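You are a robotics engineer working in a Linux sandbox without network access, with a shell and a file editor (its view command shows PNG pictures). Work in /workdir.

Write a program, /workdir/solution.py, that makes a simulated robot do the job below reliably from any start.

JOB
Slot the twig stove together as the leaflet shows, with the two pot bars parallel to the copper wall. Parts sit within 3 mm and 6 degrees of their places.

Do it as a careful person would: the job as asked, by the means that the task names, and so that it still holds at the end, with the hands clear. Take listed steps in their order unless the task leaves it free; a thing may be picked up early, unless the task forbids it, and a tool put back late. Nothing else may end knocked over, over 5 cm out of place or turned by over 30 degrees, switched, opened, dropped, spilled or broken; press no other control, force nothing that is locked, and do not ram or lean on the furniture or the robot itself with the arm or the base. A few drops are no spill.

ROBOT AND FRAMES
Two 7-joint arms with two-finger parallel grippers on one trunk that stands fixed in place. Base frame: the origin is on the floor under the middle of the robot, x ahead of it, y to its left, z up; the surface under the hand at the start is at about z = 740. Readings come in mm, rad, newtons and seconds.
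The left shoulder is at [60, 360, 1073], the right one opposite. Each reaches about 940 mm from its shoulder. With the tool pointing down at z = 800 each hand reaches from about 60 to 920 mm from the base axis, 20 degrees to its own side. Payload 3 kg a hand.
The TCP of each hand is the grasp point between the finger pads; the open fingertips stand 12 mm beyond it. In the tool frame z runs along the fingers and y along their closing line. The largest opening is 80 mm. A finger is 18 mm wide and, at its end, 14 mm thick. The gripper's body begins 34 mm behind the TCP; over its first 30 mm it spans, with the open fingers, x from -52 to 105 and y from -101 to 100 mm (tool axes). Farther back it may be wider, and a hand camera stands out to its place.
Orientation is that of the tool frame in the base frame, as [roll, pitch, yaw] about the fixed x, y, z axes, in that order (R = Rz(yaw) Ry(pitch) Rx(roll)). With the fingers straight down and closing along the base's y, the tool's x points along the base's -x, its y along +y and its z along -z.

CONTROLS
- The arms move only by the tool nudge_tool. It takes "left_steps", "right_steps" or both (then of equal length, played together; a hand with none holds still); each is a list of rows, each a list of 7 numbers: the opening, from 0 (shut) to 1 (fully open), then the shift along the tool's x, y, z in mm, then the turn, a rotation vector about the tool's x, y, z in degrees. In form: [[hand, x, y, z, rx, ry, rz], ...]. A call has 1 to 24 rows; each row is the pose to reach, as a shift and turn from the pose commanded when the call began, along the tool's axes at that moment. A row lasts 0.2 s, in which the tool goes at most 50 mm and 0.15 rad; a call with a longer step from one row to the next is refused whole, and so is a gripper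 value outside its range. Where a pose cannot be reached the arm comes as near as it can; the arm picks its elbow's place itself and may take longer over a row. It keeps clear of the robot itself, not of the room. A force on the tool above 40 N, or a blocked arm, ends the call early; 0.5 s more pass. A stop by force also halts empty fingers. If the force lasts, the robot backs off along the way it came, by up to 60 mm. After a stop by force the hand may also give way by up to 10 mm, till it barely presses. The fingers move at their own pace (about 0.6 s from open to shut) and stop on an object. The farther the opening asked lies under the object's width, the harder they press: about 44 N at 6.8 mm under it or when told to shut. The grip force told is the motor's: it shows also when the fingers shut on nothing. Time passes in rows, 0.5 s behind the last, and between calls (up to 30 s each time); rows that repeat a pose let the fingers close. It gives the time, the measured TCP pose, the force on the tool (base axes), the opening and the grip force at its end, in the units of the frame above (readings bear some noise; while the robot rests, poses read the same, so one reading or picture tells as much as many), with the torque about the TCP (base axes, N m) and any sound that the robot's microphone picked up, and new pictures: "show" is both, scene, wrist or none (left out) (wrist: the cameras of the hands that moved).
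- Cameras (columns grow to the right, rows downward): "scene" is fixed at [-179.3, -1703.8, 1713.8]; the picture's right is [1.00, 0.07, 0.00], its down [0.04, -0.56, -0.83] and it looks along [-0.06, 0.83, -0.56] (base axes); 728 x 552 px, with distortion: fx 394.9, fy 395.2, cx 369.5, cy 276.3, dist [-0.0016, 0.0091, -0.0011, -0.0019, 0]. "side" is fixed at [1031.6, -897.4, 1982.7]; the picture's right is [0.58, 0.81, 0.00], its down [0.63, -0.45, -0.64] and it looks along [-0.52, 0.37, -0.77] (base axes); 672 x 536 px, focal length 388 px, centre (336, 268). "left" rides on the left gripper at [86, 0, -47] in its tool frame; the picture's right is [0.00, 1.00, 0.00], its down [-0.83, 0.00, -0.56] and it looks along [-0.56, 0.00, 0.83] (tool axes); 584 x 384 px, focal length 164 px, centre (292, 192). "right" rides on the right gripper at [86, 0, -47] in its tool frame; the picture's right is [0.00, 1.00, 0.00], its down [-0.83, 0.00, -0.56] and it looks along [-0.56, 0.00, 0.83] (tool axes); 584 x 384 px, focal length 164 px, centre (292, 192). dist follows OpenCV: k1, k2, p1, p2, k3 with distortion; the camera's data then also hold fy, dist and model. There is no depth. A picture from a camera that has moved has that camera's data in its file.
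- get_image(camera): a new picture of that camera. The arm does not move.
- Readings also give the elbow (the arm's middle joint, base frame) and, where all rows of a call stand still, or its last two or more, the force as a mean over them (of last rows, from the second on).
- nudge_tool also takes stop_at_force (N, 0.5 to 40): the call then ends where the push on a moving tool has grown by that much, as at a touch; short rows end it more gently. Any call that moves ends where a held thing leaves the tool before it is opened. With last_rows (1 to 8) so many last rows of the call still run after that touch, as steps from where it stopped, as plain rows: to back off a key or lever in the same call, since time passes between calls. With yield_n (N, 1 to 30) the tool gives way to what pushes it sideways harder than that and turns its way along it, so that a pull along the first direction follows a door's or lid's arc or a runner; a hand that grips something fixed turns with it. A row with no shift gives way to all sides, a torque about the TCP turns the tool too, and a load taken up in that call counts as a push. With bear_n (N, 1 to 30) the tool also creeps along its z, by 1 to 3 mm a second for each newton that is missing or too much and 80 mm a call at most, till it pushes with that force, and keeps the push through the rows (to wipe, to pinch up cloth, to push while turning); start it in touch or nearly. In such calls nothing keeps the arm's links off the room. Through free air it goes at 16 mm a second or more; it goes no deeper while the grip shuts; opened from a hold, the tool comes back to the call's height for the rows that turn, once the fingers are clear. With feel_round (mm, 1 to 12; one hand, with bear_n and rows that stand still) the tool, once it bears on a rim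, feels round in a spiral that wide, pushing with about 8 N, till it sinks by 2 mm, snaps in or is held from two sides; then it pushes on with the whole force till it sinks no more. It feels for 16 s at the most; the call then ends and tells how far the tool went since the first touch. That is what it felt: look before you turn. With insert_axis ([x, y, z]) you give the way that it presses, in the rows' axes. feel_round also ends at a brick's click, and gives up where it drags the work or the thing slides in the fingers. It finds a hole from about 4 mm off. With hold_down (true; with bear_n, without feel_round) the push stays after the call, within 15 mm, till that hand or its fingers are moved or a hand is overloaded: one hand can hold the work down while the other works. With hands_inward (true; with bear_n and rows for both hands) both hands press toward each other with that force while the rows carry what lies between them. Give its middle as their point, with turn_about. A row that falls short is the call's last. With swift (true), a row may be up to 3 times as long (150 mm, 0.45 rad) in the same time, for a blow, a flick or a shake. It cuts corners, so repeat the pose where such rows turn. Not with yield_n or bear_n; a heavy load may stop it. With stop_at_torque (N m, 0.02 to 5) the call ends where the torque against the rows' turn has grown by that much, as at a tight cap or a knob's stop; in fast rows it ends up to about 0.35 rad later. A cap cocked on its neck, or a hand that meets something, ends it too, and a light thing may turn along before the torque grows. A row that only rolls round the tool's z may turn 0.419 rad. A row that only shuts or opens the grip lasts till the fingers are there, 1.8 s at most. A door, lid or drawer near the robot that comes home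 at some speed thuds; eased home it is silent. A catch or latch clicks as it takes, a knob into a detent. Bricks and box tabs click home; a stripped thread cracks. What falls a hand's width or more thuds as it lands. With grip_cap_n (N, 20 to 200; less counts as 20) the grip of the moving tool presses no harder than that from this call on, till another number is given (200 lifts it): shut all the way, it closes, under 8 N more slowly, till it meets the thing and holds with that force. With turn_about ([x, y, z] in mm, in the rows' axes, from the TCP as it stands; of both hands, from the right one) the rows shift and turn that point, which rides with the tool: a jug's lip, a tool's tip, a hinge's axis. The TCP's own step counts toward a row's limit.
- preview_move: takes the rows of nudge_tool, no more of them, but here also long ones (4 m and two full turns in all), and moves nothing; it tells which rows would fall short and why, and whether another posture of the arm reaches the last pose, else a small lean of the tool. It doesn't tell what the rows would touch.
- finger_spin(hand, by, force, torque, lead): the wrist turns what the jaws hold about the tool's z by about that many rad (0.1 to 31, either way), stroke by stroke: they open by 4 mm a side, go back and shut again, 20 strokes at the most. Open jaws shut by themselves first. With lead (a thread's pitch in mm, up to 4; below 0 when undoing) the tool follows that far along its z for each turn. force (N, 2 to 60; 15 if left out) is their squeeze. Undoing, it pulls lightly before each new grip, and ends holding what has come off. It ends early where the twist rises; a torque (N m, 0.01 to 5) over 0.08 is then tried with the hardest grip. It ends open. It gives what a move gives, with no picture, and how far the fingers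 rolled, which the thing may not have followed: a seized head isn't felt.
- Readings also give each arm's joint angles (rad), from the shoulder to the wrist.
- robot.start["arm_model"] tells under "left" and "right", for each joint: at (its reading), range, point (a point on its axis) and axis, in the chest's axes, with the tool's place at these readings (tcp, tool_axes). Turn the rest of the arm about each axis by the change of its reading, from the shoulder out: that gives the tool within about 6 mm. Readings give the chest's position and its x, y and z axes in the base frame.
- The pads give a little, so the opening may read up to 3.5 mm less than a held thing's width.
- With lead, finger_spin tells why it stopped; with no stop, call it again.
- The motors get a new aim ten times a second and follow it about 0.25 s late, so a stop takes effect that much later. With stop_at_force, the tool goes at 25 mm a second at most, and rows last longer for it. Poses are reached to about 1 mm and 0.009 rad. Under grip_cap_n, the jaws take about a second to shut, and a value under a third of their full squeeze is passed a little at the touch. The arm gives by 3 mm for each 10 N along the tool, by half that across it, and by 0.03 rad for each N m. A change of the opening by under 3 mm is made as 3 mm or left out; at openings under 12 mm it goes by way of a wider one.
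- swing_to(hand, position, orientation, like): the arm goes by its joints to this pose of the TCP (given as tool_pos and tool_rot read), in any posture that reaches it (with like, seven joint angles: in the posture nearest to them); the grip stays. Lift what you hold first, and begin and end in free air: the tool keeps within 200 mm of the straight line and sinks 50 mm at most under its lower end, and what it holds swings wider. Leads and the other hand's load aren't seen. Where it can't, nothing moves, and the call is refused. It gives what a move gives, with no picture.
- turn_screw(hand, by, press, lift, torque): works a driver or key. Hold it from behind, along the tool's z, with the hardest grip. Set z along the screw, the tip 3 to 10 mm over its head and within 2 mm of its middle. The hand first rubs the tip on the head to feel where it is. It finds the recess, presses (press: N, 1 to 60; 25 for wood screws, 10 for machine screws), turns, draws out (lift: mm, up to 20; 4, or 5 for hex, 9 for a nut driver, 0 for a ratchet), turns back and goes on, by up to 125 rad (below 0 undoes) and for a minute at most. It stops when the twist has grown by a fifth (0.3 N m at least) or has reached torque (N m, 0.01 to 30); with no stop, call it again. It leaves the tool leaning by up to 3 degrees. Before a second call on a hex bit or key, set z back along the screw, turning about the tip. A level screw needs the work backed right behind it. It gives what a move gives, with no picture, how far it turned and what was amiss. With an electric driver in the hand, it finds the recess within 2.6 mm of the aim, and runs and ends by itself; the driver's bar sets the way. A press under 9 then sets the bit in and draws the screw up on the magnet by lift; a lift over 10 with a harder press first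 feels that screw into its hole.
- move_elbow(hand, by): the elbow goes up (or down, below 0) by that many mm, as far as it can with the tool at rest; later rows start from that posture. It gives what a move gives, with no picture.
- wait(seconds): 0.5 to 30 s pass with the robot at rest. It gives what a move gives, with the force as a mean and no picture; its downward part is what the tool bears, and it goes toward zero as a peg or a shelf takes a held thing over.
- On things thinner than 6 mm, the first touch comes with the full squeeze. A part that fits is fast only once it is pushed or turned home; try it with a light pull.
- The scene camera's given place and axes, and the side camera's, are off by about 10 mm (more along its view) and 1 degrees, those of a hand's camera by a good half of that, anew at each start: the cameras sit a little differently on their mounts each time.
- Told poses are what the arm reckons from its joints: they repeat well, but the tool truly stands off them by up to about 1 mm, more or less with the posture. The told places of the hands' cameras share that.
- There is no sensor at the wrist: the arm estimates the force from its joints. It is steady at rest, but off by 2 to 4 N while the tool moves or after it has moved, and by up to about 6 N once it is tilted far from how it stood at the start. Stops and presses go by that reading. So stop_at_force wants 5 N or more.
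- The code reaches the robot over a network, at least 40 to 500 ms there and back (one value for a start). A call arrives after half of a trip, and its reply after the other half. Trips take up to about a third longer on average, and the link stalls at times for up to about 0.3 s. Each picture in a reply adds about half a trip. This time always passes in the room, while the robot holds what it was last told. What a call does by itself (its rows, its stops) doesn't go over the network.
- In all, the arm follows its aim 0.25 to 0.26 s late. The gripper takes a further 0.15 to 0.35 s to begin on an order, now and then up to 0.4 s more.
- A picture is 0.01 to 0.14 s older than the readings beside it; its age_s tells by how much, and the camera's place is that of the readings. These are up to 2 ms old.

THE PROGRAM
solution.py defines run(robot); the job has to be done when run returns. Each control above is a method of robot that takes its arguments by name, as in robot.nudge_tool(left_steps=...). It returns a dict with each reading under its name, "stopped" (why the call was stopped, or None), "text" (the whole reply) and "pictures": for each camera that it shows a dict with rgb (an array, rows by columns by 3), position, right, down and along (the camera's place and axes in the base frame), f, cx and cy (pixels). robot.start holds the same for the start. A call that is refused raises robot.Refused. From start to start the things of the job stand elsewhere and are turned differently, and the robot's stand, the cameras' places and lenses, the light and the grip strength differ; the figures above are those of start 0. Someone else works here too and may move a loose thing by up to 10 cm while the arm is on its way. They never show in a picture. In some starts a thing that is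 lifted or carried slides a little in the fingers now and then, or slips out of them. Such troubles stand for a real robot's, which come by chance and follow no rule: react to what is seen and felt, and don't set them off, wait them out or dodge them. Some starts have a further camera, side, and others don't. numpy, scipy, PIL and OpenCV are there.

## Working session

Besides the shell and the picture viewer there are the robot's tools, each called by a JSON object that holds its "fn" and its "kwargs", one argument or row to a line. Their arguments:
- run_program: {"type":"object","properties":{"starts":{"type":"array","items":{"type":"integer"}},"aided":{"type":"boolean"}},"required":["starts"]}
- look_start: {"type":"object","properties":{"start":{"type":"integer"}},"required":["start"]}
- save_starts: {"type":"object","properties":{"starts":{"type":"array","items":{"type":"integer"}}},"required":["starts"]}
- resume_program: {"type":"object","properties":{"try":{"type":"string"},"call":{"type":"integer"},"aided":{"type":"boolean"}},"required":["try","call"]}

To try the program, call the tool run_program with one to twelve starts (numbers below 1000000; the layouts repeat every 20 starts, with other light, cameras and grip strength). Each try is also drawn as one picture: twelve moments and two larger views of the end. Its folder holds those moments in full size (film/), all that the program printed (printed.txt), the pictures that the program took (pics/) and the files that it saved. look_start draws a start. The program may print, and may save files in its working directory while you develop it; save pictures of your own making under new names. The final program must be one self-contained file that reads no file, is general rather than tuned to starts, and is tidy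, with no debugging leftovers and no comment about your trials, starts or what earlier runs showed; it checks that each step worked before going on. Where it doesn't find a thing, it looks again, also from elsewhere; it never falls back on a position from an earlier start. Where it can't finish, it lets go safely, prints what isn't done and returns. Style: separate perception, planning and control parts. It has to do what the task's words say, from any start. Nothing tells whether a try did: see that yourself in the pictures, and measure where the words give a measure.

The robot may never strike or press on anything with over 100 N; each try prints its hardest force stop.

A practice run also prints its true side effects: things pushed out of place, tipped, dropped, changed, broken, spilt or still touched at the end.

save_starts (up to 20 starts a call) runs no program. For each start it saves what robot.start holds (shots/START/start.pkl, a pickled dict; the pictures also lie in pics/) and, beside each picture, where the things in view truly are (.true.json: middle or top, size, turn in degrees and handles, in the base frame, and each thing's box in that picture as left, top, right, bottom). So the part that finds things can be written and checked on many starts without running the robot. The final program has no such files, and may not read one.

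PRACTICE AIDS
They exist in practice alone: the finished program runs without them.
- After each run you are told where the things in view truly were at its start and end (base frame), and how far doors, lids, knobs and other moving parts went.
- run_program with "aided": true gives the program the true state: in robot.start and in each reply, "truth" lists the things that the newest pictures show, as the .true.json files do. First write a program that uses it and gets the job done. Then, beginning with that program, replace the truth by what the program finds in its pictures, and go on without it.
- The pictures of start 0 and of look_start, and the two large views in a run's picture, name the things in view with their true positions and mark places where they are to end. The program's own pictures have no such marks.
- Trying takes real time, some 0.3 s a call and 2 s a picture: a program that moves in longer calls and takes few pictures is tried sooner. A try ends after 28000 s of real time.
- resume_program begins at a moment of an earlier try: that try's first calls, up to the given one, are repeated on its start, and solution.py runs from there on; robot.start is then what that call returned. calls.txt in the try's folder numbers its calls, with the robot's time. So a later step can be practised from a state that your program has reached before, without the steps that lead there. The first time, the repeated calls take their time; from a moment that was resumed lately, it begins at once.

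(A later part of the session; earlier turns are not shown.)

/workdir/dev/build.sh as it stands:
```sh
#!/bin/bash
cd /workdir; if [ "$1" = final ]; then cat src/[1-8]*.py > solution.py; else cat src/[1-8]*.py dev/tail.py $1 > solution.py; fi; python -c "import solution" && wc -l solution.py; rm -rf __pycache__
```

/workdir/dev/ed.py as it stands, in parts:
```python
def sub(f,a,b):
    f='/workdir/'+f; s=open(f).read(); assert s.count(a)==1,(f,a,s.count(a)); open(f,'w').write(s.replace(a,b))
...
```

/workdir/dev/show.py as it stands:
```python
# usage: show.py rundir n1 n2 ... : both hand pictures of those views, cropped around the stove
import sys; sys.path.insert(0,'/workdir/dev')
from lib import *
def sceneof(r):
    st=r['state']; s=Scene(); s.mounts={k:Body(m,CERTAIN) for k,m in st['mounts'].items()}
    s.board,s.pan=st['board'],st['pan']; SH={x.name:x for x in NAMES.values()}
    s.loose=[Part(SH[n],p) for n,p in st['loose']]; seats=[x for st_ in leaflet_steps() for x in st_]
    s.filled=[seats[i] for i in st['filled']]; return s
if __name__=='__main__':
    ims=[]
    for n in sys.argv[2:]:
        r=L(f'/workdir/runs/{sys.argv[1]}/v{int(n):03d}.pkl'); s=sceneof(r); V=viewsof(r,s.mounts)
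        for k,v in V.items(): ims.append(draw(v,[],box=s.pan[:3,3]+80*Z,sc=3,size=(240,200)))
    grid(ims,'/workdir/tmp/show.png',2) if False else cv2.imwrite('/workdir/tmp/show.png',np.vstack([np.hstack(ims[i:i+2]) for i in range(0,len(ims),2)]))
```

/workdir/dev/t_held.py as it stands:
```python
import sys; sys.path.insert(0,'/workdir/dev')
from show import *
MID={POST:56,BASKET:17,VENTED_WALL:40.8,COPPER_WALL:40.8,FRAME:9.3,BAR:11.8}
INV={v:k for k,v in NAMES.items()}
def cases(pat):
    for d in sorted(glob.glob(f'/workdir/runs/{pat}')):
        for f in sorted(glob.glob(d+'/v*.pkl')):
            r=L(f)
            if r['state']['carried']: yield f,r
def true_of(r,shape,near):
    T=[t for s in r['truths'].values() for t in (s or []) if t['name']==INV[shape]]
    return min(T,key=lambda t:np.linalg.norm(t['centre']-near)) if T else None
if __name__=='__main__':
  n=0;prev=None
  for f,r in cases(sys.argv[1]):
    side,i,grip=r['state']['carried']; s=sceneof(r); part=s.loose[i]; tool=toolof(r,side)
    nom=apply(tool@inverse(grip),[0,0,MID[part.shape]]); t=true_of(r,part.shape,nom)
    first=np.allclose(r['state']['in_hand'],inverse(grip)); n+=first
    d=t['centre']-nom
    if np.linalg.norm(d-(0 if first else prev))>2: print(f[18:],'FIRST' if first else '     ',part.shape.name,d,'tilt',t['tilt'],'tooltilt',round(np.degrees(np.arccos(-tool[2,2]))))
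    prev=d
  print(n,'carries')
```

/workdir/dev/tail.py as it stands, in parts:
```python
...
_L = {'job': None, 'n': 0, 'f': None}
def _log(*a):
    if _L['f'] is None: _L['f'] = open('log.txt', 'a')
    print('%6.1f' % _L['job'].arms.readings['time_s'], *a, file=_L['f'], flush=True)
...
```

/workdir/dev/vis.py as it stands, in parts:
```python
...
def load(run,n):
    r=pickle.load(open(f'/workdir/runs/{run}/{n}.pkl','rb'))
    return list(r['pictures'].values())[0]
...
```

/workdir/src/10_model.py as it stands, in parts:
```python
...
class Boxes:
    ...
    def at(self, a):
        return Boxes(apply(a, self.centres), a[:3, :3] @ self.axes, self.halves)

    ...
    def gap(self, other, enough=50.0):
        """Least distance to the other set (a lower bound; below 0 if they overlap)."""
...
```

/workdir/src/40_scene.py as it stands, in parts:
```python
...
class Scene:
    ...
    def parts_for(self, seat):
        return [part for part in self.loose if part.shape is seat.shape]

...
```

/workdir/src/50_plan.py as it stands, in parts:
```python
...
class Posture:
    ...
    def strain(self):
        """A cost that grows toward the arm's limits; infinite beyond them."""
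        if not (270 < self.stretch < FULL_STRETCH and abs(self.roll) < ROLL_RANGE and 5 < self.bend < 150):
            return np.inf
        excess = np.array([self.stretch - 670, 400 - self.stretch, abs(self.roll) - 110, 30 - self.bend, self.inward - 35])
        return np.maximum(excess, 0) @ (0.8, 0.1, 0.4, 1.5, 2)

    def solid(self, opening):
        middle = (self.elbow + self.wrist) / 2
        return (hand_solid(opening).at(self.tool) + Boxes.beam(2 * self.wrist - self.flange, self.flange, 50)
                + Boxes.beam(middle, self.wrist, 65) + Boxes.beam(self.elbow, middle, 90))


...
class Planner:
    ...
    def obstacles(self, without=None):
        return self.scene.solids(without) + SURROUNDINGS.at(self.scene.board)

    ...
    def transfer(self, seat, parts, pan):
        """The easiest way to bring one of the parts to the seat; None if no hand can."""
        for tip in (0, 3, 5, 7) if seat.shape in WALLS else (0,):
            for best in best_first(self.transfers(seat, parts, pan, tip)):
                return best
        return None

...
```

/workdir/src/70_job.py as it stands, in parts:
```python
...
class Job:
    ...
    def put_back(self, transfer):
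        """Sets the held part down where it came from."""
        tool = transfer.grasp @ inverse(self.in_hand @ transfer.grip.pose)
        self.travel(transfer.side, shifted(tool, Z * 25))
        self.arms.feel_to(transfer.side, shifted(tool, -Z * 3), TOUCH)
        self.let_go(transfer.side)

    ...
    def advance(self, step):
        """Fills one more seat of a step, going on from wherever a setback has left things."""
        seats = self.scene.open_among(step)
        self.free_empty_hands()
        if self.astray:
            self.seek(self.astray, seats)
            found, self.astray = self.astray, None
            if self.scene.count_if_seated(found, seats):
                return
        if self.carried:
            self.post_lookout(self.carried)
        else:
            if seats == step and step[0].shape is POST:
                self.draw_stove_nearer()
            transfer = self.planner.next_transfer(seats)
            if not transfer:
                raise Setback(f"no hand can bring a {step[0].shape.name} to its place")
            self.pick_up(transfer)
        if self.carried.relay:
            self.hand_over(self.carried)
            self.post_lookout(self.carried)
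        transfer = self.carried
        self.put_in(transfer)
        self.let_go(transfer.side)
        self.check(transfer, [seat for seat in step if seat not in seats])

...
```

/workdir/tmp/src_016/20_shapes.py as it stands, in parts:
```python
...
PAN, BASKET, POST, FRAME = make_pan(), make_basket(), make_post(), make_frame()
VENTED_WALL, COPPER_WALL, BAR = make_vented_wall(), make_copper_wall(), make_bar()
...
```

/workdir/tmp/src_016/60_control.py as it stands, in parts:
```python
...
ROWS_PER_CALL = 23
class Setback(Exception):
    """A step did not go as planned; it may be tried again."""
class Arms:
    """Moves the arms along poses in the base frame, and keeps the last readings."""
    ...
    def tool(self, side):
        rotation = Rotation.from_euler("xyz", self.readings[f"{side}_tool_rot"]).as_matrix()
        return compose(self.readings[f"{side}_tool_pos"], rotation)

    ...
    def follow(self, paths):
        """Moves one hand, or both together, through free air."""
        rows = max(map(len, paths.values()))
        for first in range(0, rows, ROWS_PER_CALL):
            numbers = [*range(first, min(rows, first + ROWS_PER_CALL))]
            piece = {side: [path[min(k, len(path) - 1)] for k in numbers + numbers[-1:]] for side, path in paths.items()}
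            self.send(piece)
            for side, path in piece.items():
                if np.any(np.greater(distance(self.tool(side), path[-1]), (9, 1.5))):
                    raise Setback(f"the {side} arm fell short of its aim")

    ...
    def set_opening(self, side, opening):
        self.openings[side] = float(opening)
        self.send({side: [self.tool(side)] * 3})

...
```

```bash
cd /workdir; cat src/40_scene.py; cat dev/tail.py; cat dev/tr.sh
```

```text
# =============================================================================
# Perception: where the things are
# =============================================================================

# Shares of a shape's outline that the pictures show.
MISSING, CONVINCING, BEYOND_DOUBT = 0.38, 0.5, 0.75
STILL_THERE = {FRAME: 0.65, BASKET: CONVINCING}    # for the parts that no holder keeps in place
WELL_IN_VIEW = 45    # outline points
NOTCHES_SEEN, PIN_SEEN = 10.0, 0.7
NEARBY, WHOLE_BOARD = 150, np.add(BOARD_HALF, 40)    # half sides of the areas that are searched
LANDING_LEVELS = (-BOARD_THICKNESS, 0, 7, 14)    # over the board: the table, the board, the pan and the holders


def spot_mount(view):
    """Corrects a camera's place on its hand by where it sees the open fingers."""
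    shifts = lattice(15, 1.5, *view.camera[:3, :2].T, levels=range(-24, 25, 2))
    sums, _ = view.rate_shifts(view.tool.shape, view.tool.pose, Boxes(), shifts, 1.5)
    view.mount.pose = shifted(view.mount.pose, -shifts[sums.argmax()] @ view.tool.pose[:3, :3])


def spot_board(views, cell=6):
    """The board's rough pose, from its wood colour on the grey table; None if it is not in sight."""
    pattern = np.pad(np.ones([int(2 * half / cell) for half in BOARD_HALF], np.float32), 7)
    cells = np.moveaxis(np.mgrid[-480:480:cell, -840:840:cell, :1][..., 0], 0, -1)
    warmths = [np.clip((v.image[..., 0] - v.image[..., 2]) / (v.image.sum(2) + 30), 0, 1) for v in views]
    best, found = 0.35, None
    for yaw in range(-40, 41, 2):
        plane = pose((680, 0, TABLE_HEIGHT + BOARD_THICKNESS), Z * yaw)
        from_above = np.max([sample(warmth, view.project(apply(plane, cells))[0])
                             for view, warmth in zip(views, warmths)], axis=0)
        _, merit, _, (j, i) = cv2.minMaxLoc(cv2.matchTemplate(from_above, pattern, cv2.TM_CCOEFF_NORMED))
        if merit > best:
            best, found = merit, plane @ pose(cells[i, j] + cell * (np.r_[pattern.shape, 1] - 1) / 2)
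    return found


def notch_evidence(views, frame, scenery):
    """Above 0 where the collar's notches are seen where this pose has them; below 0 if on the other sides."""
    evidence = 0.0
    for view, quarter, s in itertools.product(views, range(4), SIGNS):
        y, z = s * NOTCH_OFFSET, COLLAR_TOP - 2.5
        spots = apply(frame @ pose(vector=Z * 90 * quarter),
                      [(41.25, y - 8, z), (41.25, y + 8, z), (41.25, y, z), (41.25, y, z + 11)])
        sight = unit(view.camera[:3, 3] - spots[2]) @ frame[:3, :3] @ turn(Z * 90 * quarter)
        if view.shows(spots, scenery + view.hands).all() and abs(sight[0]) > max(0.25, abs(sight[1]) * 0.7):
            pixels, depths = view.project(spots)
            left, right, notch, behind = sample(view.image, pixels[None])[0]
            open_there = np.linalg.norm(notch - (left + right) / 2) - np.linalg.norm(notch - behind)
            evidence += (-1) ** quarter * open_there / view.faintest * min(1, view.focal / depths[2]) ** 2
    return evidence


def pin_evidence(views, post, scenery):
    """Above 0 where a post's pin is seen at the end where this pose has it; below 0 if at the other."""
    evidence = 0.0
    for view, (s, z) in itertools.product(views, ((1, POST_LENGTH + 5), (-1, -3.5))):
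        spot = apply(post, Z * z)
        aside = np.cross(unit(view.camera[:3, 3] - spot), post[:3, 2])
        spots = spot + np.outer((-6.5, 6.5, 0), unit(aside))
        if view.shows(spots, scenery + POST.solid.at(post).grown(-4) + view.hands).all():
            pixels, depths = view.project(spots)
            *beside, pin = sample(view.image, pixels[None])[0]
            contrast = np.linalg.norm(beside - pin, axis=1).min() / view.faintest
            evidence += s * (min(contrast, 12) - 4) * (aside @ aside) ** 2 * min(1, view.focal / depths[2]) ** 2
    return evidence


def redness(views, wall, scenery):
    """How much redder than green a wall's face is."""
    spots = apply(wall, list(itertools.product((-38, 38), (-1.5, 1.5), (30, 45, 58))))
    colours = np.concatenate([sample(view.image, view.project(spots)[0][None])[0][view.shows(spots, scenery)]
                              for view in views] + [np.zeros((1, 3))])
    return np.median((colours[:, 0] - colours[:, 1]) / (colours.sum(1) + 30))


def glimpses(views, shape, ways, around, half, scenery, levels=(0,)):
    """Seeks a shape all over an area, in the given ways of lying.  Gives the likeliest few poses, roughly."""
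    step, tile = 6, 102
    shifts, rated, chosen = lattice(tile / 2, step, levels=levels), [], []
    for middle in apply(around, lattice(half, tile)):
        nearest = best_first((view.shows(middle + lattice(tile / 2, 20) + 20 * Z, scenery + view.hands).mean()
                              / np.linalg.norm(view.camera[:3, 3] - middle), view) for view in views)[:2]
        places = [shifted(lying, middle) for way in ways for lying in shape.headings(way, step)]
        rated += scan(nearest, shape, places, Boxes(), shifts, step)
    for place in best_first(rated)[:200]:
        if (len(chosen) < 8 and all(shape.mismatch(place, other) > 12 for other in chosen)
                and shape.solid.at(place).gap(scenery) > -8):
            chosen.append(place)
    return chosen


def sightings(views, shape, ways, around, half, scenery):
    """Fits of a shape that stands on the board."""
    for place in glimpses(views, shape, ways, around, half, scenery):
        body = fit(views, shape, place, ANYHOW, scenery, FROM_AFAR)
        if body.solid.gap(scenery) > -3:
            yield body


def sightings_fallen(views, shape, around, half, scenery, ground):
    """Fits of a part that has come to rest anyhow: in one of its ways of lying, or aslant on something."""
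    for ways in [shape.lying([rest]) for rest in shape.rests] + [shape.lying(shape.rests, [t]) for t in (18, 45)]:
        for rough in glimpses(views, shape, ways, around, half, scenery, LANDING_LEVELS):
            for place in (rough, fit(views, shape, rough, ANYHOW, scenery, FROM_AFAR).pose):
                for _ in range(4):
                    place = shifted(place, -Z * shape.solid.at(place).gap(scenery + ground))
                turned = [leaning(place, Z * yaw) for yaw in range(-4, 5, 2)]
                for close in best_first(scan(views, shape, turned, scenery, lattice(14, 1.5), 1.5))[:1]:
                    body = fit(views, shape, close, ANYHOW, scenery, FINE)
                    if abs(body.solid.gap(scenery + ground)) < 3:
                        yield body


def sightings_at_seat(views, seat, pan, scenery):
    """A part that is home in its seat, or has stuck on its way there."""
    yield fit(views, seat.shape, pan @ seat.pose, IN_A_SLOT, scenery)
    shifts = lattice(16, 2, levels=np.arange(0, seat.depth + 6, 2))
    for _, place in scan(views, seat.shape, [pan @ seat.pose], scenery, shifts, 2):
        yield fit(views, seat.shape, place, ANYHOW, scenery)


def most_convincing(bodies):
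    """The body that the pictures bear out best; None if they bear out none."""
    best = None
    for body in bodies:
        if body.support > BEYOND_DOUBT:
            return body
        if body.support > (best.support if best else CONVINCING):
            best = body
    return best


@dataclass(eq=False)
class Part:
    shape: Shape
    pose: np.ndarray    # where it was last seen or let go

    @property
    def fallen(self):
        return abs(self.pose[2, 2]) < 0.6


def parts_in_holders(board):
    return [Part(kinds[0], board @ place) for kinds, place in HOLDERS]


class Scene:
    """What the hand cameras have found out about the board, the stove and the loose parts."""

    def __init__(self):
        self.mounts = {side: Body(CAMERA_MOUNT, AS_MOUNTED) for side in SIDES}
        self.board = self.pan = None
        self.loose = []
        self.filled = []

    @property
    def stove(self):
        shape = Shape("stove", 4)
        shape.include(PAN, pose())
        for seat in self.filled:
            shape.include(seat.shape, seat.pose)
        return shape

    def open_among(self, seats):
        return [seat for seat in seats if seat not in self.filled]

    def parts_for(self, seat):
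        return [part for part in self.loose if part.shape is seat.shape]

    def loose_solids(self, without=None):
        return sum((part.shape.solid.at(part.pose) for part in self.loose if part is not without), Boxes())

    def solids(self, without=None):
        return BOARD.solid.at(self.board) + self.stove.solid.at(self.pan) + self.loose_solids(without)

    def on_board(self, place):
        return pose((*place[:2, 3], self.board[2, 3]), Z * heading(place[:3, 0]))

    def survey(self, views):
        """Finds the whole kit and calibrates the cameras on it.  Tells whether that worked."""
        headings = [self.board @ pose(vector=Z * yaw) for yaw in range(-4, 5)]
        rough = best_first(scan(views, BOARD, headings, Boxes(), lattice(24, 3), 6))[0]
        board = Body(rough, (5, 5, 0.5, 0.05, 0.05, 1), BOARD)
        self.loose = parts_in_holders(board.pose)
        adjust(views, [board], self.loose_solids(), COARSE_TO_FINE)
        bodies = [board]
        for shape, tilts in ((PAN, [0]), (FRAME, [0]), (BASKET, [0, 14])):
            scenery, ways = sum((body.solid for body in bodies), self.loose_solids()), shape.lying([UPRIGHT], tilts)
            found = most_convincing(sightings(views, shape, ways, board.pose, WHOLE_BOARD, scenery))
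            if board.support < CONVINCING or not found:
                return False
            bodies.append(Body(shape.nearest_alike(found.pose, board.pose), ANYHOW, shape))
        adjust(views, bodies, self.loose_solids(), (8,) + COARSE_TO_FINE)
        if any(distance(view.tool.pose, view.tool.prior)[0] > 2.5 for view in views):
            return False
        self.mounts = {side: Body(mount.pose, CERTAIN) for side, mount in self.mounts.items()}
        self.board = board.pose
        self.pan = self.on_board(bodies[1].pose)
        self.loose = [Part(body.shape, body.pose) for body in bodies[2:]] + parts_in_holders(board.pose)
        self.turn_by_details(views, self.loose[0])
        walls = [part for part in self.loose if part.shape in WALLS]
        max(walls, key=lambda wall: redness(views, wall.pose, self.solids())).shape = COPPER_WALL
        return True

    def turn_by_details(self, views, part):
        """Turns a part round where its notches or its pin show that it lies the other way."""
        if part.shape is FRAME and notch_evidence(views, part.pose, self.solids(part)) < -NOTCHES_SEEN:
            part.pose = part.pose @ pose(vector=90 * Z)
        if part.shape is POST and part.fallen and pin_evidence(views, part.pose, self.solids(part)) < -PIN_SEEN:
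            part.pose = part.pose @ pose(Z * (POST_LENGTH + 1.5), UPSIDE_DOWN)

    def take_bearings(self, views):
        """Corrects the views' poses by the board and the stove.  Tells whether the stove is where it was."""
        stove = Body(self.pan, LYING_FLAT, self.stove)
        adjust(views, [Body(self.board, CERTAIN, BOARD), stove], self.loose_solids(), COARSE_TO_FINE[1:])
        if stove.support > CONVINCING and stove.in_view > WELL_IN_VIEW:
            self.pan = self.on_board(stove.pose)
        return stove.support > MISSING or stove.in_view <= WELL_IN_VIEW

    def find_stove(self, views):
        stove = self.stove
        found = most_convincing(sightings(views, stove, [pose()], self.pan, NEARBY, BOARD.solid.at(self.board)))
        if found:
            self.pan = self.on_board(stove.nearest_alike(found.pose, self.pan))

    def single_out(self, views, part):
        """Discounts the edges of all else in the views, and gives all else as solids."""
        rest = Shape("all else")
        rest.include(BOARD, self.board)
        rest.include(self.stove, self.pan)
        for other in self.loose:
            if other is not part:
                rest.include(other.shape, other.pose)
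        for view in views:
            view.discount(rest)
        return rest.solid

    def accept(self, views, part, body):
        if body:
            part.pose = body.pose
            self.turn_by_details(views, part)
        return bool(body)

    def examine(self, views, part):
        doubt = ANYHOW if part.shape in (BASKET, FRAME) else IN_A_SLOT
        return fit(views, part.shape, part.pose, doubt, self.single_out(views, part))

    def confirm(self, views, part, least=CONVINCING):
        """Measures a part where it is expected.  Tells whether it is there."""
        body = self.examine(views, part)
        return body.support > least and self.accept(views, part, body)

    def free_holders(self, part):
        places = [self.board @ place for kinds, place in HOLDERS if part.shape in kinds]
        return [place for place in places if part.shape.solid.at(place).gap(self.loose_solids(part)) > 2]

    def find(self, views, part, seats, around, half):
        """Seeks a part in the holders, in the seats, lying flat and aslant.  Tells whether it was found."""
        shape, scenery = part.shape, self.single_out(views, part)
        for view in views:
            view.wipe_grain()
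        in_holders = (fit(views, shape, place, IN_A_SLOT, scenery) for place in self.free_holders(part))
        elsewhere = itertools.chain(
            *(sightings_at_seat(views, seat, self.pan, scenery) for seat in seats),
            sightings_fallen(views, shape, self.on_board(around), half, scenery, GROUND.at(self.board)))
        return self.accept(views, part, most_convincing(in_holders) or most_convincing(elsewhere))

    def count_if_seated(self, part, seats):
        """Counts a part to the stove if it was seen in one of the seats.  Tells whether it was."""
        middle = pose(part.shape.middle)
        for seat in seats:
            place = self.pan @ seat.pose
            off, turned = distance(part.shape.nearest_alike(part.pose, place) @ middle, place @ middle)
            if off < 2.5 and (turned < 4 or part.shape is BASKET and part.pose[2, 2] > 0.997):
                self.loose.remove(part)
                self.filled.append(seat)
                return True
        return False

    def dislodged(self, views, seats):
        """A part that has plainly left one of these seats again, and now counts as loose; else None."""
        for seat in seats:
            part = Part(seat.shape, self.pan @ seat.pose)
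            self.filled.remove(seat)
            body = self.examine(views, part)
            if body.support < MISSING and body.in_view > WELL_IN_VIEW:
                self.loose.append(part)
                return part
            self.filled.append(seat)
        return None

    def measure_held(self, views, part, tool, knocked):
        """Measures a part that may have slid down between the fingers, or turned there if it was knocked."""
        scenery, closing, in_hand = self.solids(part), tool[:3, 1], inverse(tool) @ part.pose
        down = square_to(-Z, closing)
        rated = []
        for penalty, middle, spread, turning in ((0, 0, 1, 0), (0.01, 12, (10, 1), 0),
                                                 (0.04 if knocked else 0.15, 6, (16, 5), 16)):
            places = [tool @ pose(vector=Y * angle) @ in_hand for angle in range(-turning, turning + 1)]
            shifts = middle * down + lattice(spread, 1, down, np.cross(down, closing))
            rated += [(merit - penalty, (penalty, place))
                      for merit, place in scan(views, part.shape, places, scenery, shifts, 1)]
        moved, place = best_first(rated)[0]
        across = abs(closing @ place[:3, :3])
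        doubt = np.r_[0.7 - 0.4 * across, 0.3 + 0.4 * across] * (2 if moved or knocked else 1)
        part.pose = fit(views, part.shape, place if moved else part.pose, doubt, scenery, (2, 1.5)).pose




# ---------------------------------------------------------------- development tail
import pickle, time, traceback, functools
np.set_printoptions(precision=2, suppress=True, linewidth=220)
_L = {'job': None, 'n': 0, 'f': None}
def _log(*a):
    if _L['f'] is None: _L['f'] = open('log.txt', 'a')
    print('%6.1f' % _L['job'].arms.readings['time_s'], *a, file=_L['f'], flush=True)
def _wrap(owner, name, after=None, before=None):
    orig = globals()[name] if owner is None else getattr(owner, name)
    @functools.wraps(orig)
    def f(*a, **k):
        pre = before(*a, **k) if before else None
        t = time.process_time()
        try: r = orig(*a, **k)
        except Setback as e:
            if not getattr(e, 'told', 0): e.told = 1; _log('SETBACK in', name, e)
            raise
        t = time.process_time() - t
        if t > 3: _log('   slow', name, round(t, 1))
        if after: after(r, pre, *a, **k)
        return r
    if owner is None: globals()[name] = f
    else: setattr(owner, name, f)
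def _state(j):
    s = j.scene
    return dict(mounts={k: m.pose for k, m in s.mounts.items()}, board=s.board, pan=s.pan, loose=[(p.shape.name, p.pose) for p in s.loose],
                filled=[j.seats.index(x) for x in s.filled], openings=dict(j.arms.openings), in_hand=j.in_hand,
                astray=j.astray and s.loose.index(j.astray), carried=j.carried and (j.carried.side, s.loose.index(j.carried.part), j.carried.grip.pose))
_pics = {}
_truth = {}
def _picture(s, side):
    r = s.robot.get_image(camera=side); _pics[side] = r['pictures'][side]; _truth[side] = r.get('truth'); return _pics[side]
Arms.picture = _picture
def _views(r, p, j, *a):
    _L['n'] += 1; pickle.dump(dict(j.arms.readings, pictures=dict(_pics), truths=dict(_truth), state=_state(j)), open('v%03d.pkl' % _L['n'], 'wb')); _log('views', _L['n']); _pics.clear(); _truth.clear()
_wrap(Job, 'take_views', _views)
def _adj(r, p, views, bodies, scenery, radii, cameras=True):
    _log('    fit', ' | '.join('%s %.2f/%d %s' % (b.shape.name, b.support, b.in_view, as_six(inverse(b.prior) @ b.pose) if b.doubt[0] > .01 else '') for b in bodies),
         *(['tools'] + ['%.1f/%.2f' % distance(v.tool.pose, v.tool.prior) for v in views] if cameras else []))
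_wrap(None, 'adjust', _adj)
_wrap(None, 'notch_evidence', lambda r, *a: _log('    notch', round(r)))
_wrap(Scene, 'find', lambda r, p, s, v, part, *a: _log('FIND', part.shape.name, r, as_six(part.pose)))
_wrap(None, 'redness', lambda r, *a: _log('    redness %.2f' % r))
_wrap(Scene, 'dislodged', lambda r, *a: r and _log('DISLODGED', r.shape.name, as_six(r.pose)))
def _send(r, p, s, paths, **o):
    for side, path in paths.items():
        R = s.readings
        _log('  mv', side[0], len(path), o.get('stop_at_force', ''), 'TOUCH' if r else '', np.array(R[side + '_tool_pos']), 'err', s.tool(side)[:3, 3] - path[-1][:3, 3], '%.1f' % distance(s.tool(side), path[-1])[1],
             'w', R[side + '_width'], 'F', R[side + '_contact_force'], 'j', np.array(R[side + '_joint angles']), 'ey', round(R[side + '_elbow'][1]))
_wrap(Arms, 'send', _send)
_wrap(Arms, 'follow')
_wrap(Arms, 'raise_elbow', lambda r, p, s, side: p != s.readings[side + '_joint angles'][2] and _log('  elbow', side, p, s.readings[side + '_joint angles'][2]), lambda s, side: s.readings[side + '_joint angles'][2])
_wrap(Planner, 'transfer', lambda r, p, s, seat, parts, pan: pan is s.scene.pan and _log('PLAN', seat.shape.name, r and (r.side, r.grip.cost, as_six(r.source), r.lean)))
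_wrap(Planner, 'shortfall', lambda r, *a: _log('SHORTFALL', r))
_wrap(Scene, 'count_if_seated', lambda r, p, s, part, seats: _log('SEATED', r, part.shape.name, as_six(inverse(s.pan @ seats[0].pose) @ part.shape.nearest_alike(part.pose, s.pan @ seats[0].pose))))
_wrap(Job, 'survey', lambda r, p, j: _log('SURVEY', as_six(j.scene.board), as_six(j.scene.pan), *[as_six(inverse(CAMERA_MOUNT) @ m.pose) for m in j.scene.mounts.values()]))
for _n in ('pick_up', 'put_in', 'advance', 'seek', 'check', 'post_lookout', 'put_back', 'withdraw'): _wrap(Job, _n)
_wrap(Job, '__init__', lambda r, p, j, robot: _L.update(job=j))
_wrap(Job, 'aim', lambda r, p, j, t, k: _log('INHAND', t.part.shape.name, as_six(j.in_hand @ t.grip.pose), 'w', j.arms.width(t.side)))
#!/bin/bash
# short trace of a try
grep -E "${2:-FIND|PLAN|SETBACK|DROP|EXC}|views" /workdir/runs/$1/log.txt | tr -s ' ' | cut -c1-${3:-130} | awk '/views/{v=$3;next}{print v,$0}'
```

```bash
cd /workdir; dev/build.sh final; ls runs | tail -8; cat dev/exp9.py; dev/tr.sh 019_start7 | tail -40
```

```text
1783 solution.py
016_start52
016_start53
017_start13
017_start7
018_start13
018_start7
019_start13
019_start7


def _assemble(job):
    job.survey()
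    rng = np.random.default_rng(int(abs(job.arms.robot.start['left_tool_pos'][0] * 1000)))
    A, S, P = job.arms, job.scene, job.planner
    job.carry_out(job.steps[0])
    step = job.steps[5]
    job.pick_up(P.next_transfer(step))
    for i in range(3):
        t = job.carried
        while t:
            part = pose(S.board[:3, 3] + (rng.uniform(-90, 0), rng.uniform(100, 140), 14), Z * rng.uniform(0, 360))
            tool = leaning(part, rng.choice(SIGNS) * 18 * part[:3, 0]) @ t.grip.pose
            p = Posture(t.side, tool)
            if p.strain < 20 and p.solid(80).gap(P.obstacles(t.part)) > 5:
                job.travel(t.side, tool)
                A.openings[t.side] = 80.0
                A.send({t.side: [tool, tool, tool] + leg(t.side, tool, shifted(tool, 40 * Z), 15)})
                job.let_go(t.side)
                _log('DROP', t.part.shape.name, 0, job.astray.pose[:3, 3]); break
        try:
            job.seek(job.astray, step); job.astray = None
            t = P.next_transfer(step)
            if not t.relay: print('no relay'); break
            job.pick_up(t)
            job.hand_over(t)
            job.post_lookout(job.carried)
            job.travel(job.carried.side, P.hover_pose(job.carried))
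            job.aim(job.carried, False)
            print('handed over')
        except Setback as e:
            print('failed', e); job.free_empty_hands()
Job.assemble = _assemble
Job.clear_hands = lambda j: None
5  15.3 PLAN fire basket ('right', 20, array([527.94, -70.02, 748.49, 0.23, -15.47, -4.89]), array([0., 0., 0.]))
8  63.4 PLAN pot bar ('right', 0, array([ 728.62, -305.21, 748.59, -0.02, -0.01, -0.02]), array([ 0., -0., 0.]))
9  95.1 DROP pot bar 0 [663.5 113.66 801.51]
12  115.3 FIND pot bar True [661.22 115.53 751.12 58.04 -87.75 -84.24]
13  134.2 SETBACK in pick_up the pot bar is not seen where it was
16  149.6 FIND pot bar True [741.83 143.45 749.15 51.62 -74.36 -89.17]
16  149.6 PLAN pot bar ('right', 0, array([ 728.6 , -360.21, 748.61, -0.02, -0.01, -0.02]), array([ 0., -0., 0.]))
```

```bash
cd /workdir; cat dev/sum.py; cat dev/ed.py; cat dev/t_hand.py
```

```text
# summary of a batch: setbacks, searches, slides
import re,glob,sys,numpy as np
np.set_printoptions(precision=1,suppress=True)
for f in sorted(glob.glob(f'/workdir/runs/{sys.argv[1]}*/log.txt')):
    on=False; out=[]; prev=None; n=0
    for l in open(f):
        l=re.sub(' +',' ',l.strip())
        if 'SURVEY' in l:
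            on=True
            if float(l.split()[0])>30: out.append(l[:40])
        if not on: continue
        m=re.match(r'([\d.]+) INHAND (.*?) \[(.*)\] w (.*)',l)
        if 'PLAN' in l: prev=np.zeros(6); n=0
        if m:
            v=np.array(m[3].split(),float); n+=1
            if abs(v-prev).max()>2.5 or n>2: out.append(f'{m[1]} in hand {m[2]} {v}')
            prev=v
        if 'SETBACK' in l or 'FIND' in l or 'DISLODGED' in l or 'SEATED False' in l: out.append(l[:150])
    print(f.split('/')[3],*out,sep='\n   ')
def sub(f,a,b):
    f='/workdir/'+f; s=open(f).read(); assert s.count(a)==1,(f,a,s.count(a)); open(f,'w').write(s.replace(a,b))
def between(f,a,b,new):
    f='/workdir/'+f; s=open(f).read(); assert s.count(a)==1,(f,a,s.count(a)); i=s.index(a); j=s.index(b,i) if b else len(s); open(f,'w').write(s[:i]+new+s[j:])
from t_lying import *
def one(k):
    s,P,part,seats=case(SH,k,True); t0=time.process_time()
    t=P.next_transfer(seats); out=f"{k} {(part.pose[:2,3]-s.board[:2,3]).round()} bx {s.board[0,3]:.0f} hd {heading(part.pose[:3,2]):.0f} t {time.process_time()-t0:.0f} "
    if t and t.relay:
        r=t.relay; g=Posture(t.side,r.source@t.grip.pose); q=Posture(r.side,r.grasp)
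        out+=f"{t.side[0]} g1 {t.grip.pose[:3,3].round()} {t.grip.cost} g2 {r.grip.pose[:3,3].round()} {r.grip.cost} gap {q.solid(r.grip.opening(9)).gap(g.solid(t.grip.width)):.0f}/{q.solid(None).gap(g.solid(t.grip.width)):.0f} "+' | '.join(f'lean {p.lean[:2].round()} roll {p.roll:.0f} bend {p.bend:.0f} st {p.stretch:.0f}' for p in (g,q))
    elif t: out+='direct'
    return bool(t),out
if __name__=='__main__':
    SH={'post':POST,'bar':BAR,'copper':COPPER_WALL}[sys.argv[1]]
    R=Pool(2).map(one,range(int(sys.argv[2])))
    for r in R[:int(sys.argv[3])]: print(' '.join(r[1].split()))
    print(np.mean([r[0] for r in R]))
```

```bash
cd /workdir; cat dev/showt.py dev/showf.py; grep -A14 "DROP" runs/019_start7/log.txt | cut -c1-200 | head -5; grep -B4 "not seen where" runs/019_start7/log.txt | cut -c1-220; python - <<'E'
import pickle
for n in (10,11,12,13,14,15,16):
    d=pickle.load(open(f'/workdir/runs/019_start7/v{n:03d}.pkl','rb'))
    for s,t in d['truths'].items():
        for x in t or []:
            if 'bar' in str(x.get('name','')): print(n,s,{k:v for k,v in x.items() if k!='box'})
E
```

```text
# usage: showt.py run x,y,z n... : hand pictures around a point
import sys; sys.path.insert(0,'/workdir/dev')
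from show import *
ims=[]
for a in sys.argv[1:]:
    run,p,ns=a.split(':'); p=np.array(eval(p),float)
    for n in eval(ns+','):
        r=L(f'/workdir/runs/{run}/v{int(n):03d}.pkl'); s=sceneof(r)
        for k,v in viewsof(r,s.mounts).items(): ims.append(draw(v,[],box=p,sc=2,size=(240,180)))
    T=[t for x in r['truths'].values() for t in (x or [])]
    if T: t=min(T,key=lambda t:np.linalg.norm(t['centre']-p)); print({k:v for k,v in t.items() if k!='box'})
while len(ims)%3: ims.append(ims[0]*0)
cv2.imwrite('/workdir/tmp/show.png',np.vstack([np.hstack(ims[i:i+3]) for i in range(0,len(ims),3)]))
# showf.py run:n ... : find overlay
import sys; sys.path.insert(0,'/workdir/dev')
from t_held import *
from multiprocessing import Pool
D={f'{d[14:]}:{ns[0]}':(d,ns,k,t) for d,ns,k,t in L('/workdir/tmp/drops.pkl')}
def one(a):
    d,ns,k,t=D[a]; rs=[L(d+f'/v{n:03d}.pkl') for n in ns]; s=sceneof(rs[-1]); part=s.loose[rs[-1]['state']['astray']]
    V=[v for r in rs for v in viewsof(r,s.mounts).values()]
    for v in V: s.take_bearings([v])
    s.find(V,part,[],part.pose,NEARBY)
    print(a,t['centre'],apply(part.pose,[0,0,MID[part.shape]]),part.pose[:3,2])
    return [draw(v,[Body(part.pose,CERTAIN,part.shape)],s.solids(part),box=t['centre'],sc=3,size=(160,110)) for v in V[:3]]
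if __name__=='__main__': grid(sum(Pool(2).map(one,sys.argv[1:]),[]),3,'/workdir/tmp/show.png')
  95.1 DROP pot bar 0 [663.5  113.66 801.51]
  99.7   mv r 20   [ 521.2 -419.8 1021.1] err [1.2  0.39 1.1 ] 0.2 w 79.8 F [-0.6, -1.0, -0.3] j [ 0.14 -0.19 -0.26  2.41 -0.07  0.91 -0.08] ey -379
 105.6   mv l 23   [664.6 108.4 921.1] err [ 0.39 -0.07  0.77] 0.1 w 80.1 F [-1.5, 1.4, -2.6] j [ 0.17  0.45  0.2   1.9   0.23  0.69 -1.26] ey 308
 105.6 views 10
 105.6     fit board 0.90/89  | stove 0.89/86 [ 0.51 -0.57 -0.01  0.04  0.01  0.18] tools 0.5/0.09
 134.2   mv l 10   [609.7  85.1 804.9] err [ 0.22 -1.26  0.01] 0.3 w 80.1 F [-1.4, 1.9, 2.9] j [ 0.32  0.6   0.14  1.99 -0.14  0.53 -1.41] ey 272
 134.2 views 13
 134.2     fit board 0.91/174  | stove 0.86/142 [-0.39  0.37  0.19 -0.01  0.02 -0.33] tools 0.6/0.19 0.6/0.10
 134.2     fit pot bar 0.09/157 [-0.21  0.18  1.31 -0.08 -0.45  0.21]
 134.2 SETBACK in pick_up the pot bar is not seen where it was
10 left {'name': 'pot bar', 'centre': [651.0, 120.0, 751.0], 'size': [116.0, 4.0, 24.0], 'yaw': 67.0, 'tilt': 90, 'foot_top_z': [749.0, 753.0]}
10 left {'name': 'pot bar', 'centre': [729.0, -360.0, 761.0], 'size': [116.0, 4.0, 24.0], 'yaw': 0.0, 'tilt': 0, 'foot_top_z': [749.0, 773.0]}
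11 left {'name': 'pot bar', 'centre': [651.0, 120.0, 751.0], 'size': [116.0, 4.0, 24.0], 'yaw': 67.0, 'tilt': 90, 'foot_top_z': [749.0, 753.0]}
11 left {'name': 'pot bar', 'centre': [729.0, -360.0, 761.0], 'size': [116.0, 4.0, 24.0], 'yaw': 0.0, 'tilt': 0, 'foot_top_z': [749.0, 773.0]}
12 left {'name': 'pot bar', 'centre': [651.0, 120.0, 751.0], 'size': [116.0, 4.0, 24.0], 'yaw': 67.0, 'tilt': 90, 'foot_top_z': [749.0, 753.0]}
12 left {'name': 'pot bar', 'centre': [729.0, -360.0, 761.0], 'size': [116.0, 4.0, 24.0], 'yaw': 0.0, 'tilt': 0, 'foot_top_z': [749.0, 773.0]}
13 left {'name': 'pot bar', 'centre': [715.0, 142.0, 751.0], 'size': [116.0, 4.0, 24.0], 'yaw': 70.0, 'tilt': 90, 'foot_top_z': [749.0, 753.0]}
13 left {'name': 'pot bar', 'centre': [729.0, -360.0, 761.0], 'size': [116.0, 4.0, 24.0], 'yaw': 0.0, 'tilt': 0, 'foot_top_z': [749.0, 773.0]}
13 right {'name': 'pot bar', 'centre': [731.0, 148.0, 751.0], 'size': [116.0, 4.0, 24.0], 'yaw': 71.0, 'tilt': 90, 'foot_top_z': [749.0, 753.0]}
13 right {'name': 'pot bar', 'centre': [729.0, -360.0, 761.0], 'size': [116.0, 4.0, 24.0], 'yaw': 0.0, 'tilt': 0, 'foot_top_z': [749.0, 773.0]}
14 left {'name': 'pot bar', 'centre': [731.0, 148.0, 751.0], 'size': [116.0, 4.0, 24.0], 'yaw': 71.0, 'tilt': 90, 'foot_top_z': [749.0, 753.0]}
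14 left {'name': 'pot bar', 'centre': [729.0, -360.0, 761.0], 'size': [116.0, 4.0, 24.0], 'yaw': 0.0, 'tilt': 0, 'foot_top_z': [749.0, 773.0]}
15 left {'name': 'pot bar', 'centre': [731.0, 148.0, 751.0], 'size': [116.0, 4.0, 24.0], 'yaw': 71.0, 'tilt': 90, 'foot_top_z': [749.0, 753.0]}
15 left {'name': 'pot bar', 'centre': [729.0, -360.0, 761.0], 'size': [116.0, 4.0, 24.0], 'yaw': 0.0, 'tilt': 0, 'foot_top_z': [749.0, 773.0]}
16 left {'name': 'pot bar', 'centre': [731.0, 148.0, 751.0], 'size': [116.0, 4.0, 24.0], 'yaw': 71.0, 'tilt': 90, 'foot_top_z': [749.0, 753.0]}
16 left {'name': 'pot bar', 'centre': [729.0, -360.0, 761.0], 'size': [116.0, 4.0, 24.0], 'yaw': 0.0, 'tilt': 0, 'foot_top_z': [749.0, 773.0]}
```

```bash
cd /workdir; grep -l "slipped out" runs/*/printed.txt runs/*/log.txt 2>/dev/null; grep -H "slipped out" runs/*/log.txt | cut -c1-160; ls runs | sed 's/_start/ /' | awk '{a[$1]=a[$1]" "$2}END{for(k in a)print k,a[k]}' | sort
```

```text
002  6
003  6
004  1
005  6
006  15 17 19 2 5 8
007  6
008  6
009  10 13 6 7
010  22 23 24 25 26 27 28 29 30 34 35 39
011  15 2 20 21 23 25 30 31 32 37 38 41
012  15 2 21 30 31 38
013  12 14 6 9
014  9
015  9
016  42 43 44 45 46 47 48 49 50 51 52 53
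017  13 7
018  13 7
019  13 7
```

```bash
cd /workdir; for r in 006_start15 011_start15 012_start15 011_start21 012_start21 011_start38 012_start38; do echo "== $r"; cat runs/$r/printed.txt | head -8; grep -E "PLAN|SETBACK|FIND" runs/$r/log.txt | tr -s ' ' | cut -c1-120 | grep -B1 -A2 -m2 SETBACK; done
```

```text
== 006_start15
fire basket left 13 lean [  0. -14.   0.] t 22.5
   grip w 71.8 27.6 F [-1.0, 0.1, 1.4] (array([1. , 0.5, 0.2]), [422.0, 121.0, 765.0], -18.0, 14)
   lift w 71.8 27.1 F [-1.7, 0.1, -1.0] (array([ 0.3, -0.1,  0.8]), [423.0, 120.0, 911.0], -18.0, 14)
   hover w 71.8 27.9 F [-1.9, 0.4, 1.4] (array([0.7, 0. , 0.5]), [603.0, 130.0, 785.0], -17.0, 0)
   obs 230 30 [1.8 0.1] [0.946, 0.278, -0.335, 2.149, 0.963, 0.468, -1.435]
   hove2 w 71.8 28.2 F [-0.6, 1.0, 0.7] (array([ 0.5, -0. ,  0.6]), [603.0, 130.0, 785.0], -17.0, 0)
   STOP 66.1 stopped in row 3 (left hand): the force  []
   dz 0.1
== 011_start15
The stove is assembled.
== 012_start15
The stove is assembled.
== 011_start21
Setback: the fingers missed their grip
Setback: the fingers missed their grip
Setback: the fingers missed their grip
Stopped: the vented wall could not be put in
 265.6 PLAN vented wall ('left', 10, array([824.75, 267.02, 750.02, 10.67, -3.23, -92.71]), array([-0., -0., -0.]))
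 281.1 SETBACK in pick_up the fingers missed their grip
 285.7 PLAN vented wall ('left', 10, array([824.15, 266.9 , 750.1 , 11.52, -2.32, -92.97]), array([-0., -0., -0.]))
 297.4 SETBACK in pick_up the fingers missed their grip
 302.6 PLAN vented wall ('left', 10, array([824.15, 266.77, 750.91, 10.56, -2.48, -93.62]), array([-0., -0., -0.]))
 313.9 SETBACK in pick_up the fingers missed their grip
== 012_start21
Setback: stopped in row 5 (left hand): the held thing left the tool; the commanded pose is now the measured one
Setback: no hand can bring a copper wall to its place
Setback: no hand can bring a copper wall to its place
Setback: no hand can bring a copper wall to its place
Setback: no hand can bring a copper wall to its place
Setback: no hand can bring a copper wall to its place
Setback: no hand can bring a copper wall to its place
Setback: no hand can bring a copper wall to its place
 350.6 PLAN copper wall ('left', 0, array([883.82, 360.21, 748.93, 0.01, 0.01, -90.1 ]), array([-0.01, -5. , -0. ]))
 369.7 SETBACK in send stopped in row 5 (left hand): the held thing left the tool; the commanded pose is now the measure
 390.4 FIND copper wall True [800.04 359.11 762.29 64.55 66.99 72.32]
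 390.4 PLAN copper wall None
 390.4 SETBACK in advance no hand can bring a copper wall to its place
 390.4 PLAN copper wall None
 390.4 SETBACK in advance no hand can bring a copper wall to its place
== 011_start38
Setback: stopped in row 2 (right hand): the held thing left the tool; the commanded pose is now the measured one
Setback: the fingers missed their grip
Setback: the fingers missed their grip
Setback: the fingers missed their grip
Stopped: the pot bar could not be put in
 405.8 PLAN pot bar ('right', 0, array([ 778.88, -354.84, 748.96, 0.02, 0.01, 0.02]), array([ 0., 0., -0.]))
 422.6 SETBACK in send stopped in row 2 (right hand): the held thing left the tool; the commanded pose is now the measur
 428.2 PLAN pot bar ('right', 0, array([ 778.89, -409.84, 748.95, 0.02, 0.01, 0.02]), array([-0., -0., 0.]))
 460.5 PLAN pot bar ('right', 0, array([ 778.17, -354.74, 770.21, -0.66, 0.31, 0.16]), array([ 0., 0., -0.]))
 476.6 SETBACK in pick_up the fingers missed their grip
 482.2 PLAN pot bar ('right', 0, array([ 779.03, -354.77, 766.21, -0.88, -0.15, 0.12]), array([0., 0., 0.]))
 495.6 SETBACK in pick_up the fingers missed their grip
== 012_start38
Setback: stopped in row 8 (right hand): the held thing left the tool; the commanded pose is now the measured one
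Setback: a top frame is nowhere to be seen
Setback: a top frame is nowhere to be seen
Setback: a top frame is nowhere to be seen
Setback: a top frame is nowhere to be seen
Setback: a top frame is nowhere to be seen
Setback: a top frame is nowhere to be seen
Setback: a top frame is nowhere to be seen
 367.1 PLAN top frame ('right', 0, array([ 807.32, -258.95, 748.42, -0.23, 0.13, -87.87]), array([ 0., -0., 0.]))
 393.1 SETBACK in send stopped in row 8 (right hand): the held thing left the tool; the commanded pose is now the measur
 414.6 FIND top frame False [ 802.29 -244.97 893.58 -0.1 0.14 -87.9 ]
 452.1 FIND top frame False [ 802.29 -244.97 893.58 -0.1 0.14 -87.9 ]
 452.1 SETBACK in seek a top frame is nowhere to be seen
 492.1 FIND top frame False [ 802.29 -244.97 893.58 -0.1 0.14 -87.9 ]
 534.9 FIND top frame False [ 802.29 -244.97 893.58 -0.1 0.14 -87.9 ]grep: runs/006_start15/log.txt: No such file or directory
```

```bash
cd /workdir; cat dev/exp8.py; cat > /tmp/e.py <<'E'
import sys; sys.path.insert(0,'/workdir/dev')
from ed import *
sub('src/70_job.py','''        """Sets the held part down where it came from."""
''','''        """Sets the held part down where it came from."""
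        if transfer.part.shape.solid.at(transfer.source).gap(self.planner.obstacles(transfer.part)) > 10:
            raise Setback(f"the {transfer.part.shape.name} has no place to go back to")
''')
sub('src/70_job.py','''            if not transfer:
''','''            if not transfer:
                self.astray = self.scene.parts_for(seats[0])[0]
''')
E
python /tmp/e.py; dev/build.sh final; awk 'length>120{print FILENAME": "FNR}' src/*.py
```

```text
def _topple(job, t, off, yaw, lean):
    """Lays the held part down: leans it about its length and lets it fall from low."""
    side, A, S = t.side, job.arms, job.scene
    part = leaning(pose(S.board[:3, 3] + off + Z * 12, Z * yaw) @ compose((0, 0, 0), t.source[:3, :3]), 0 * X)
    tool = part @ t.grip.pose
    tool = leaning(part, lean * tool[:3, 0]) @ t.grip.pose
    job.travel(side, tool)
    A.openings[side] = 80.0
    A.send({side: [tool, tool, tool] + leg(side, tool, shifted(tool, 90 * Z), 15)})
    job.let_go(side)
    _log('DROP', t.part.shape.name, 0, job.astray.pose[:3, 3])

def _assemble(job):
    job.survey()
    rng = np.random.default_rng(int(abs(job.arms.robot.start['left_tool_pos'][0] * 1000)))
    for k, step in enumerate(job.steps):
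        off = {1: (-105, -20, 0), 3: (-40, 150, 0), 5: (20, -170, 8)}.get(k)
        if off:
            t = job.planner.next_transfer(step)
            job.pick_up(t)
            _topple(job, t, np.array(off), rng.uniform(-25, 25), rng.choice(SIGNS) * 18)
        try:
            job.carry_out(step)
        except Setback as e:
            print('failed', e); raise
Job.assemble = _assemble
SPARE_TRIES = 3
1786 solution.py
src/50_plan.py: 42
src/60_control.py: 61
```

```bash
cd /workdir; cat > dev/exp10.py <<'E'


_rng = []
_todo = {}
_follow = Arms.follow
def _slipping(A, paths):
    job = _L['job']; t = job.carried
    if not _rng:
        _rng.append(np.random.default_rng(int(abs(A.robot.start['left_tool_pos'][0] * 1000))))
        r = _rng[0]
        _todo.update({BASKET: 0, FRAME: 0, BAR: int(r.integers(2))})
        if r.random() < 0.5: _todo[POST] = int(r.integers(4))
    path = paths.get(t.side) if t else None
    if path and len(path) > 6 and _todo.get(t.part.shape) == sum(s.shape is t.part.shape for s in job.scene.filled):
        del _todo[t.part.shape]
        k = int(_rng[0].integers(1, len(path) + 1))
        _follow(A, {t.side: path[:k]})
        A.set_opening(t.side, min(80, t.grip.width + 12)); A.set_opening(t.side, 0)
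        _log('DROP', t.part.shape.name, k, (A.tool(t.side) @ job.in_hand)[:3, 3])
        raise Setback('injected slip of the ' + t.part.shape.name)
    _follow(A, paths)
Arms.follow = _slipping
SPARE_TRIES = 4
E
python - <<'E'
import sys; sys.path.insert(0,'/workdir/dev')
from ed import *
sub('src/50_plan.py','''        excess = np.array([self.stretch - 670, 400 - self.stretch, abs(self.roll) - 110, 30 - self.bend, self.inward - 35])
''','''        excess = self.stretch - 670, 400 - self.stretch, abs(self.roll) - 110, 30 - self.bend, self.inward - 35
''')
sub('src/60_control.py','''            numbers = [*range(first, min(rows, first + ROWS_PER_CALL))]
            piece = {side: [path[min(k, len(path) - 1)] for k in numbers + numbers[-1:]] for side, path in paths.items()}
''','''            numbers = [*range(first, min(rows, first + ROWS_PER_CALL))]
            numbers += numbers[-1:]
            piece = {side: [path[min(k, len(path) - 1)] for k in numbers] for side, path in paths.items()}
''')
E
dev/build.sh dev/exp10.py
```

```text
1871 solution.py
```

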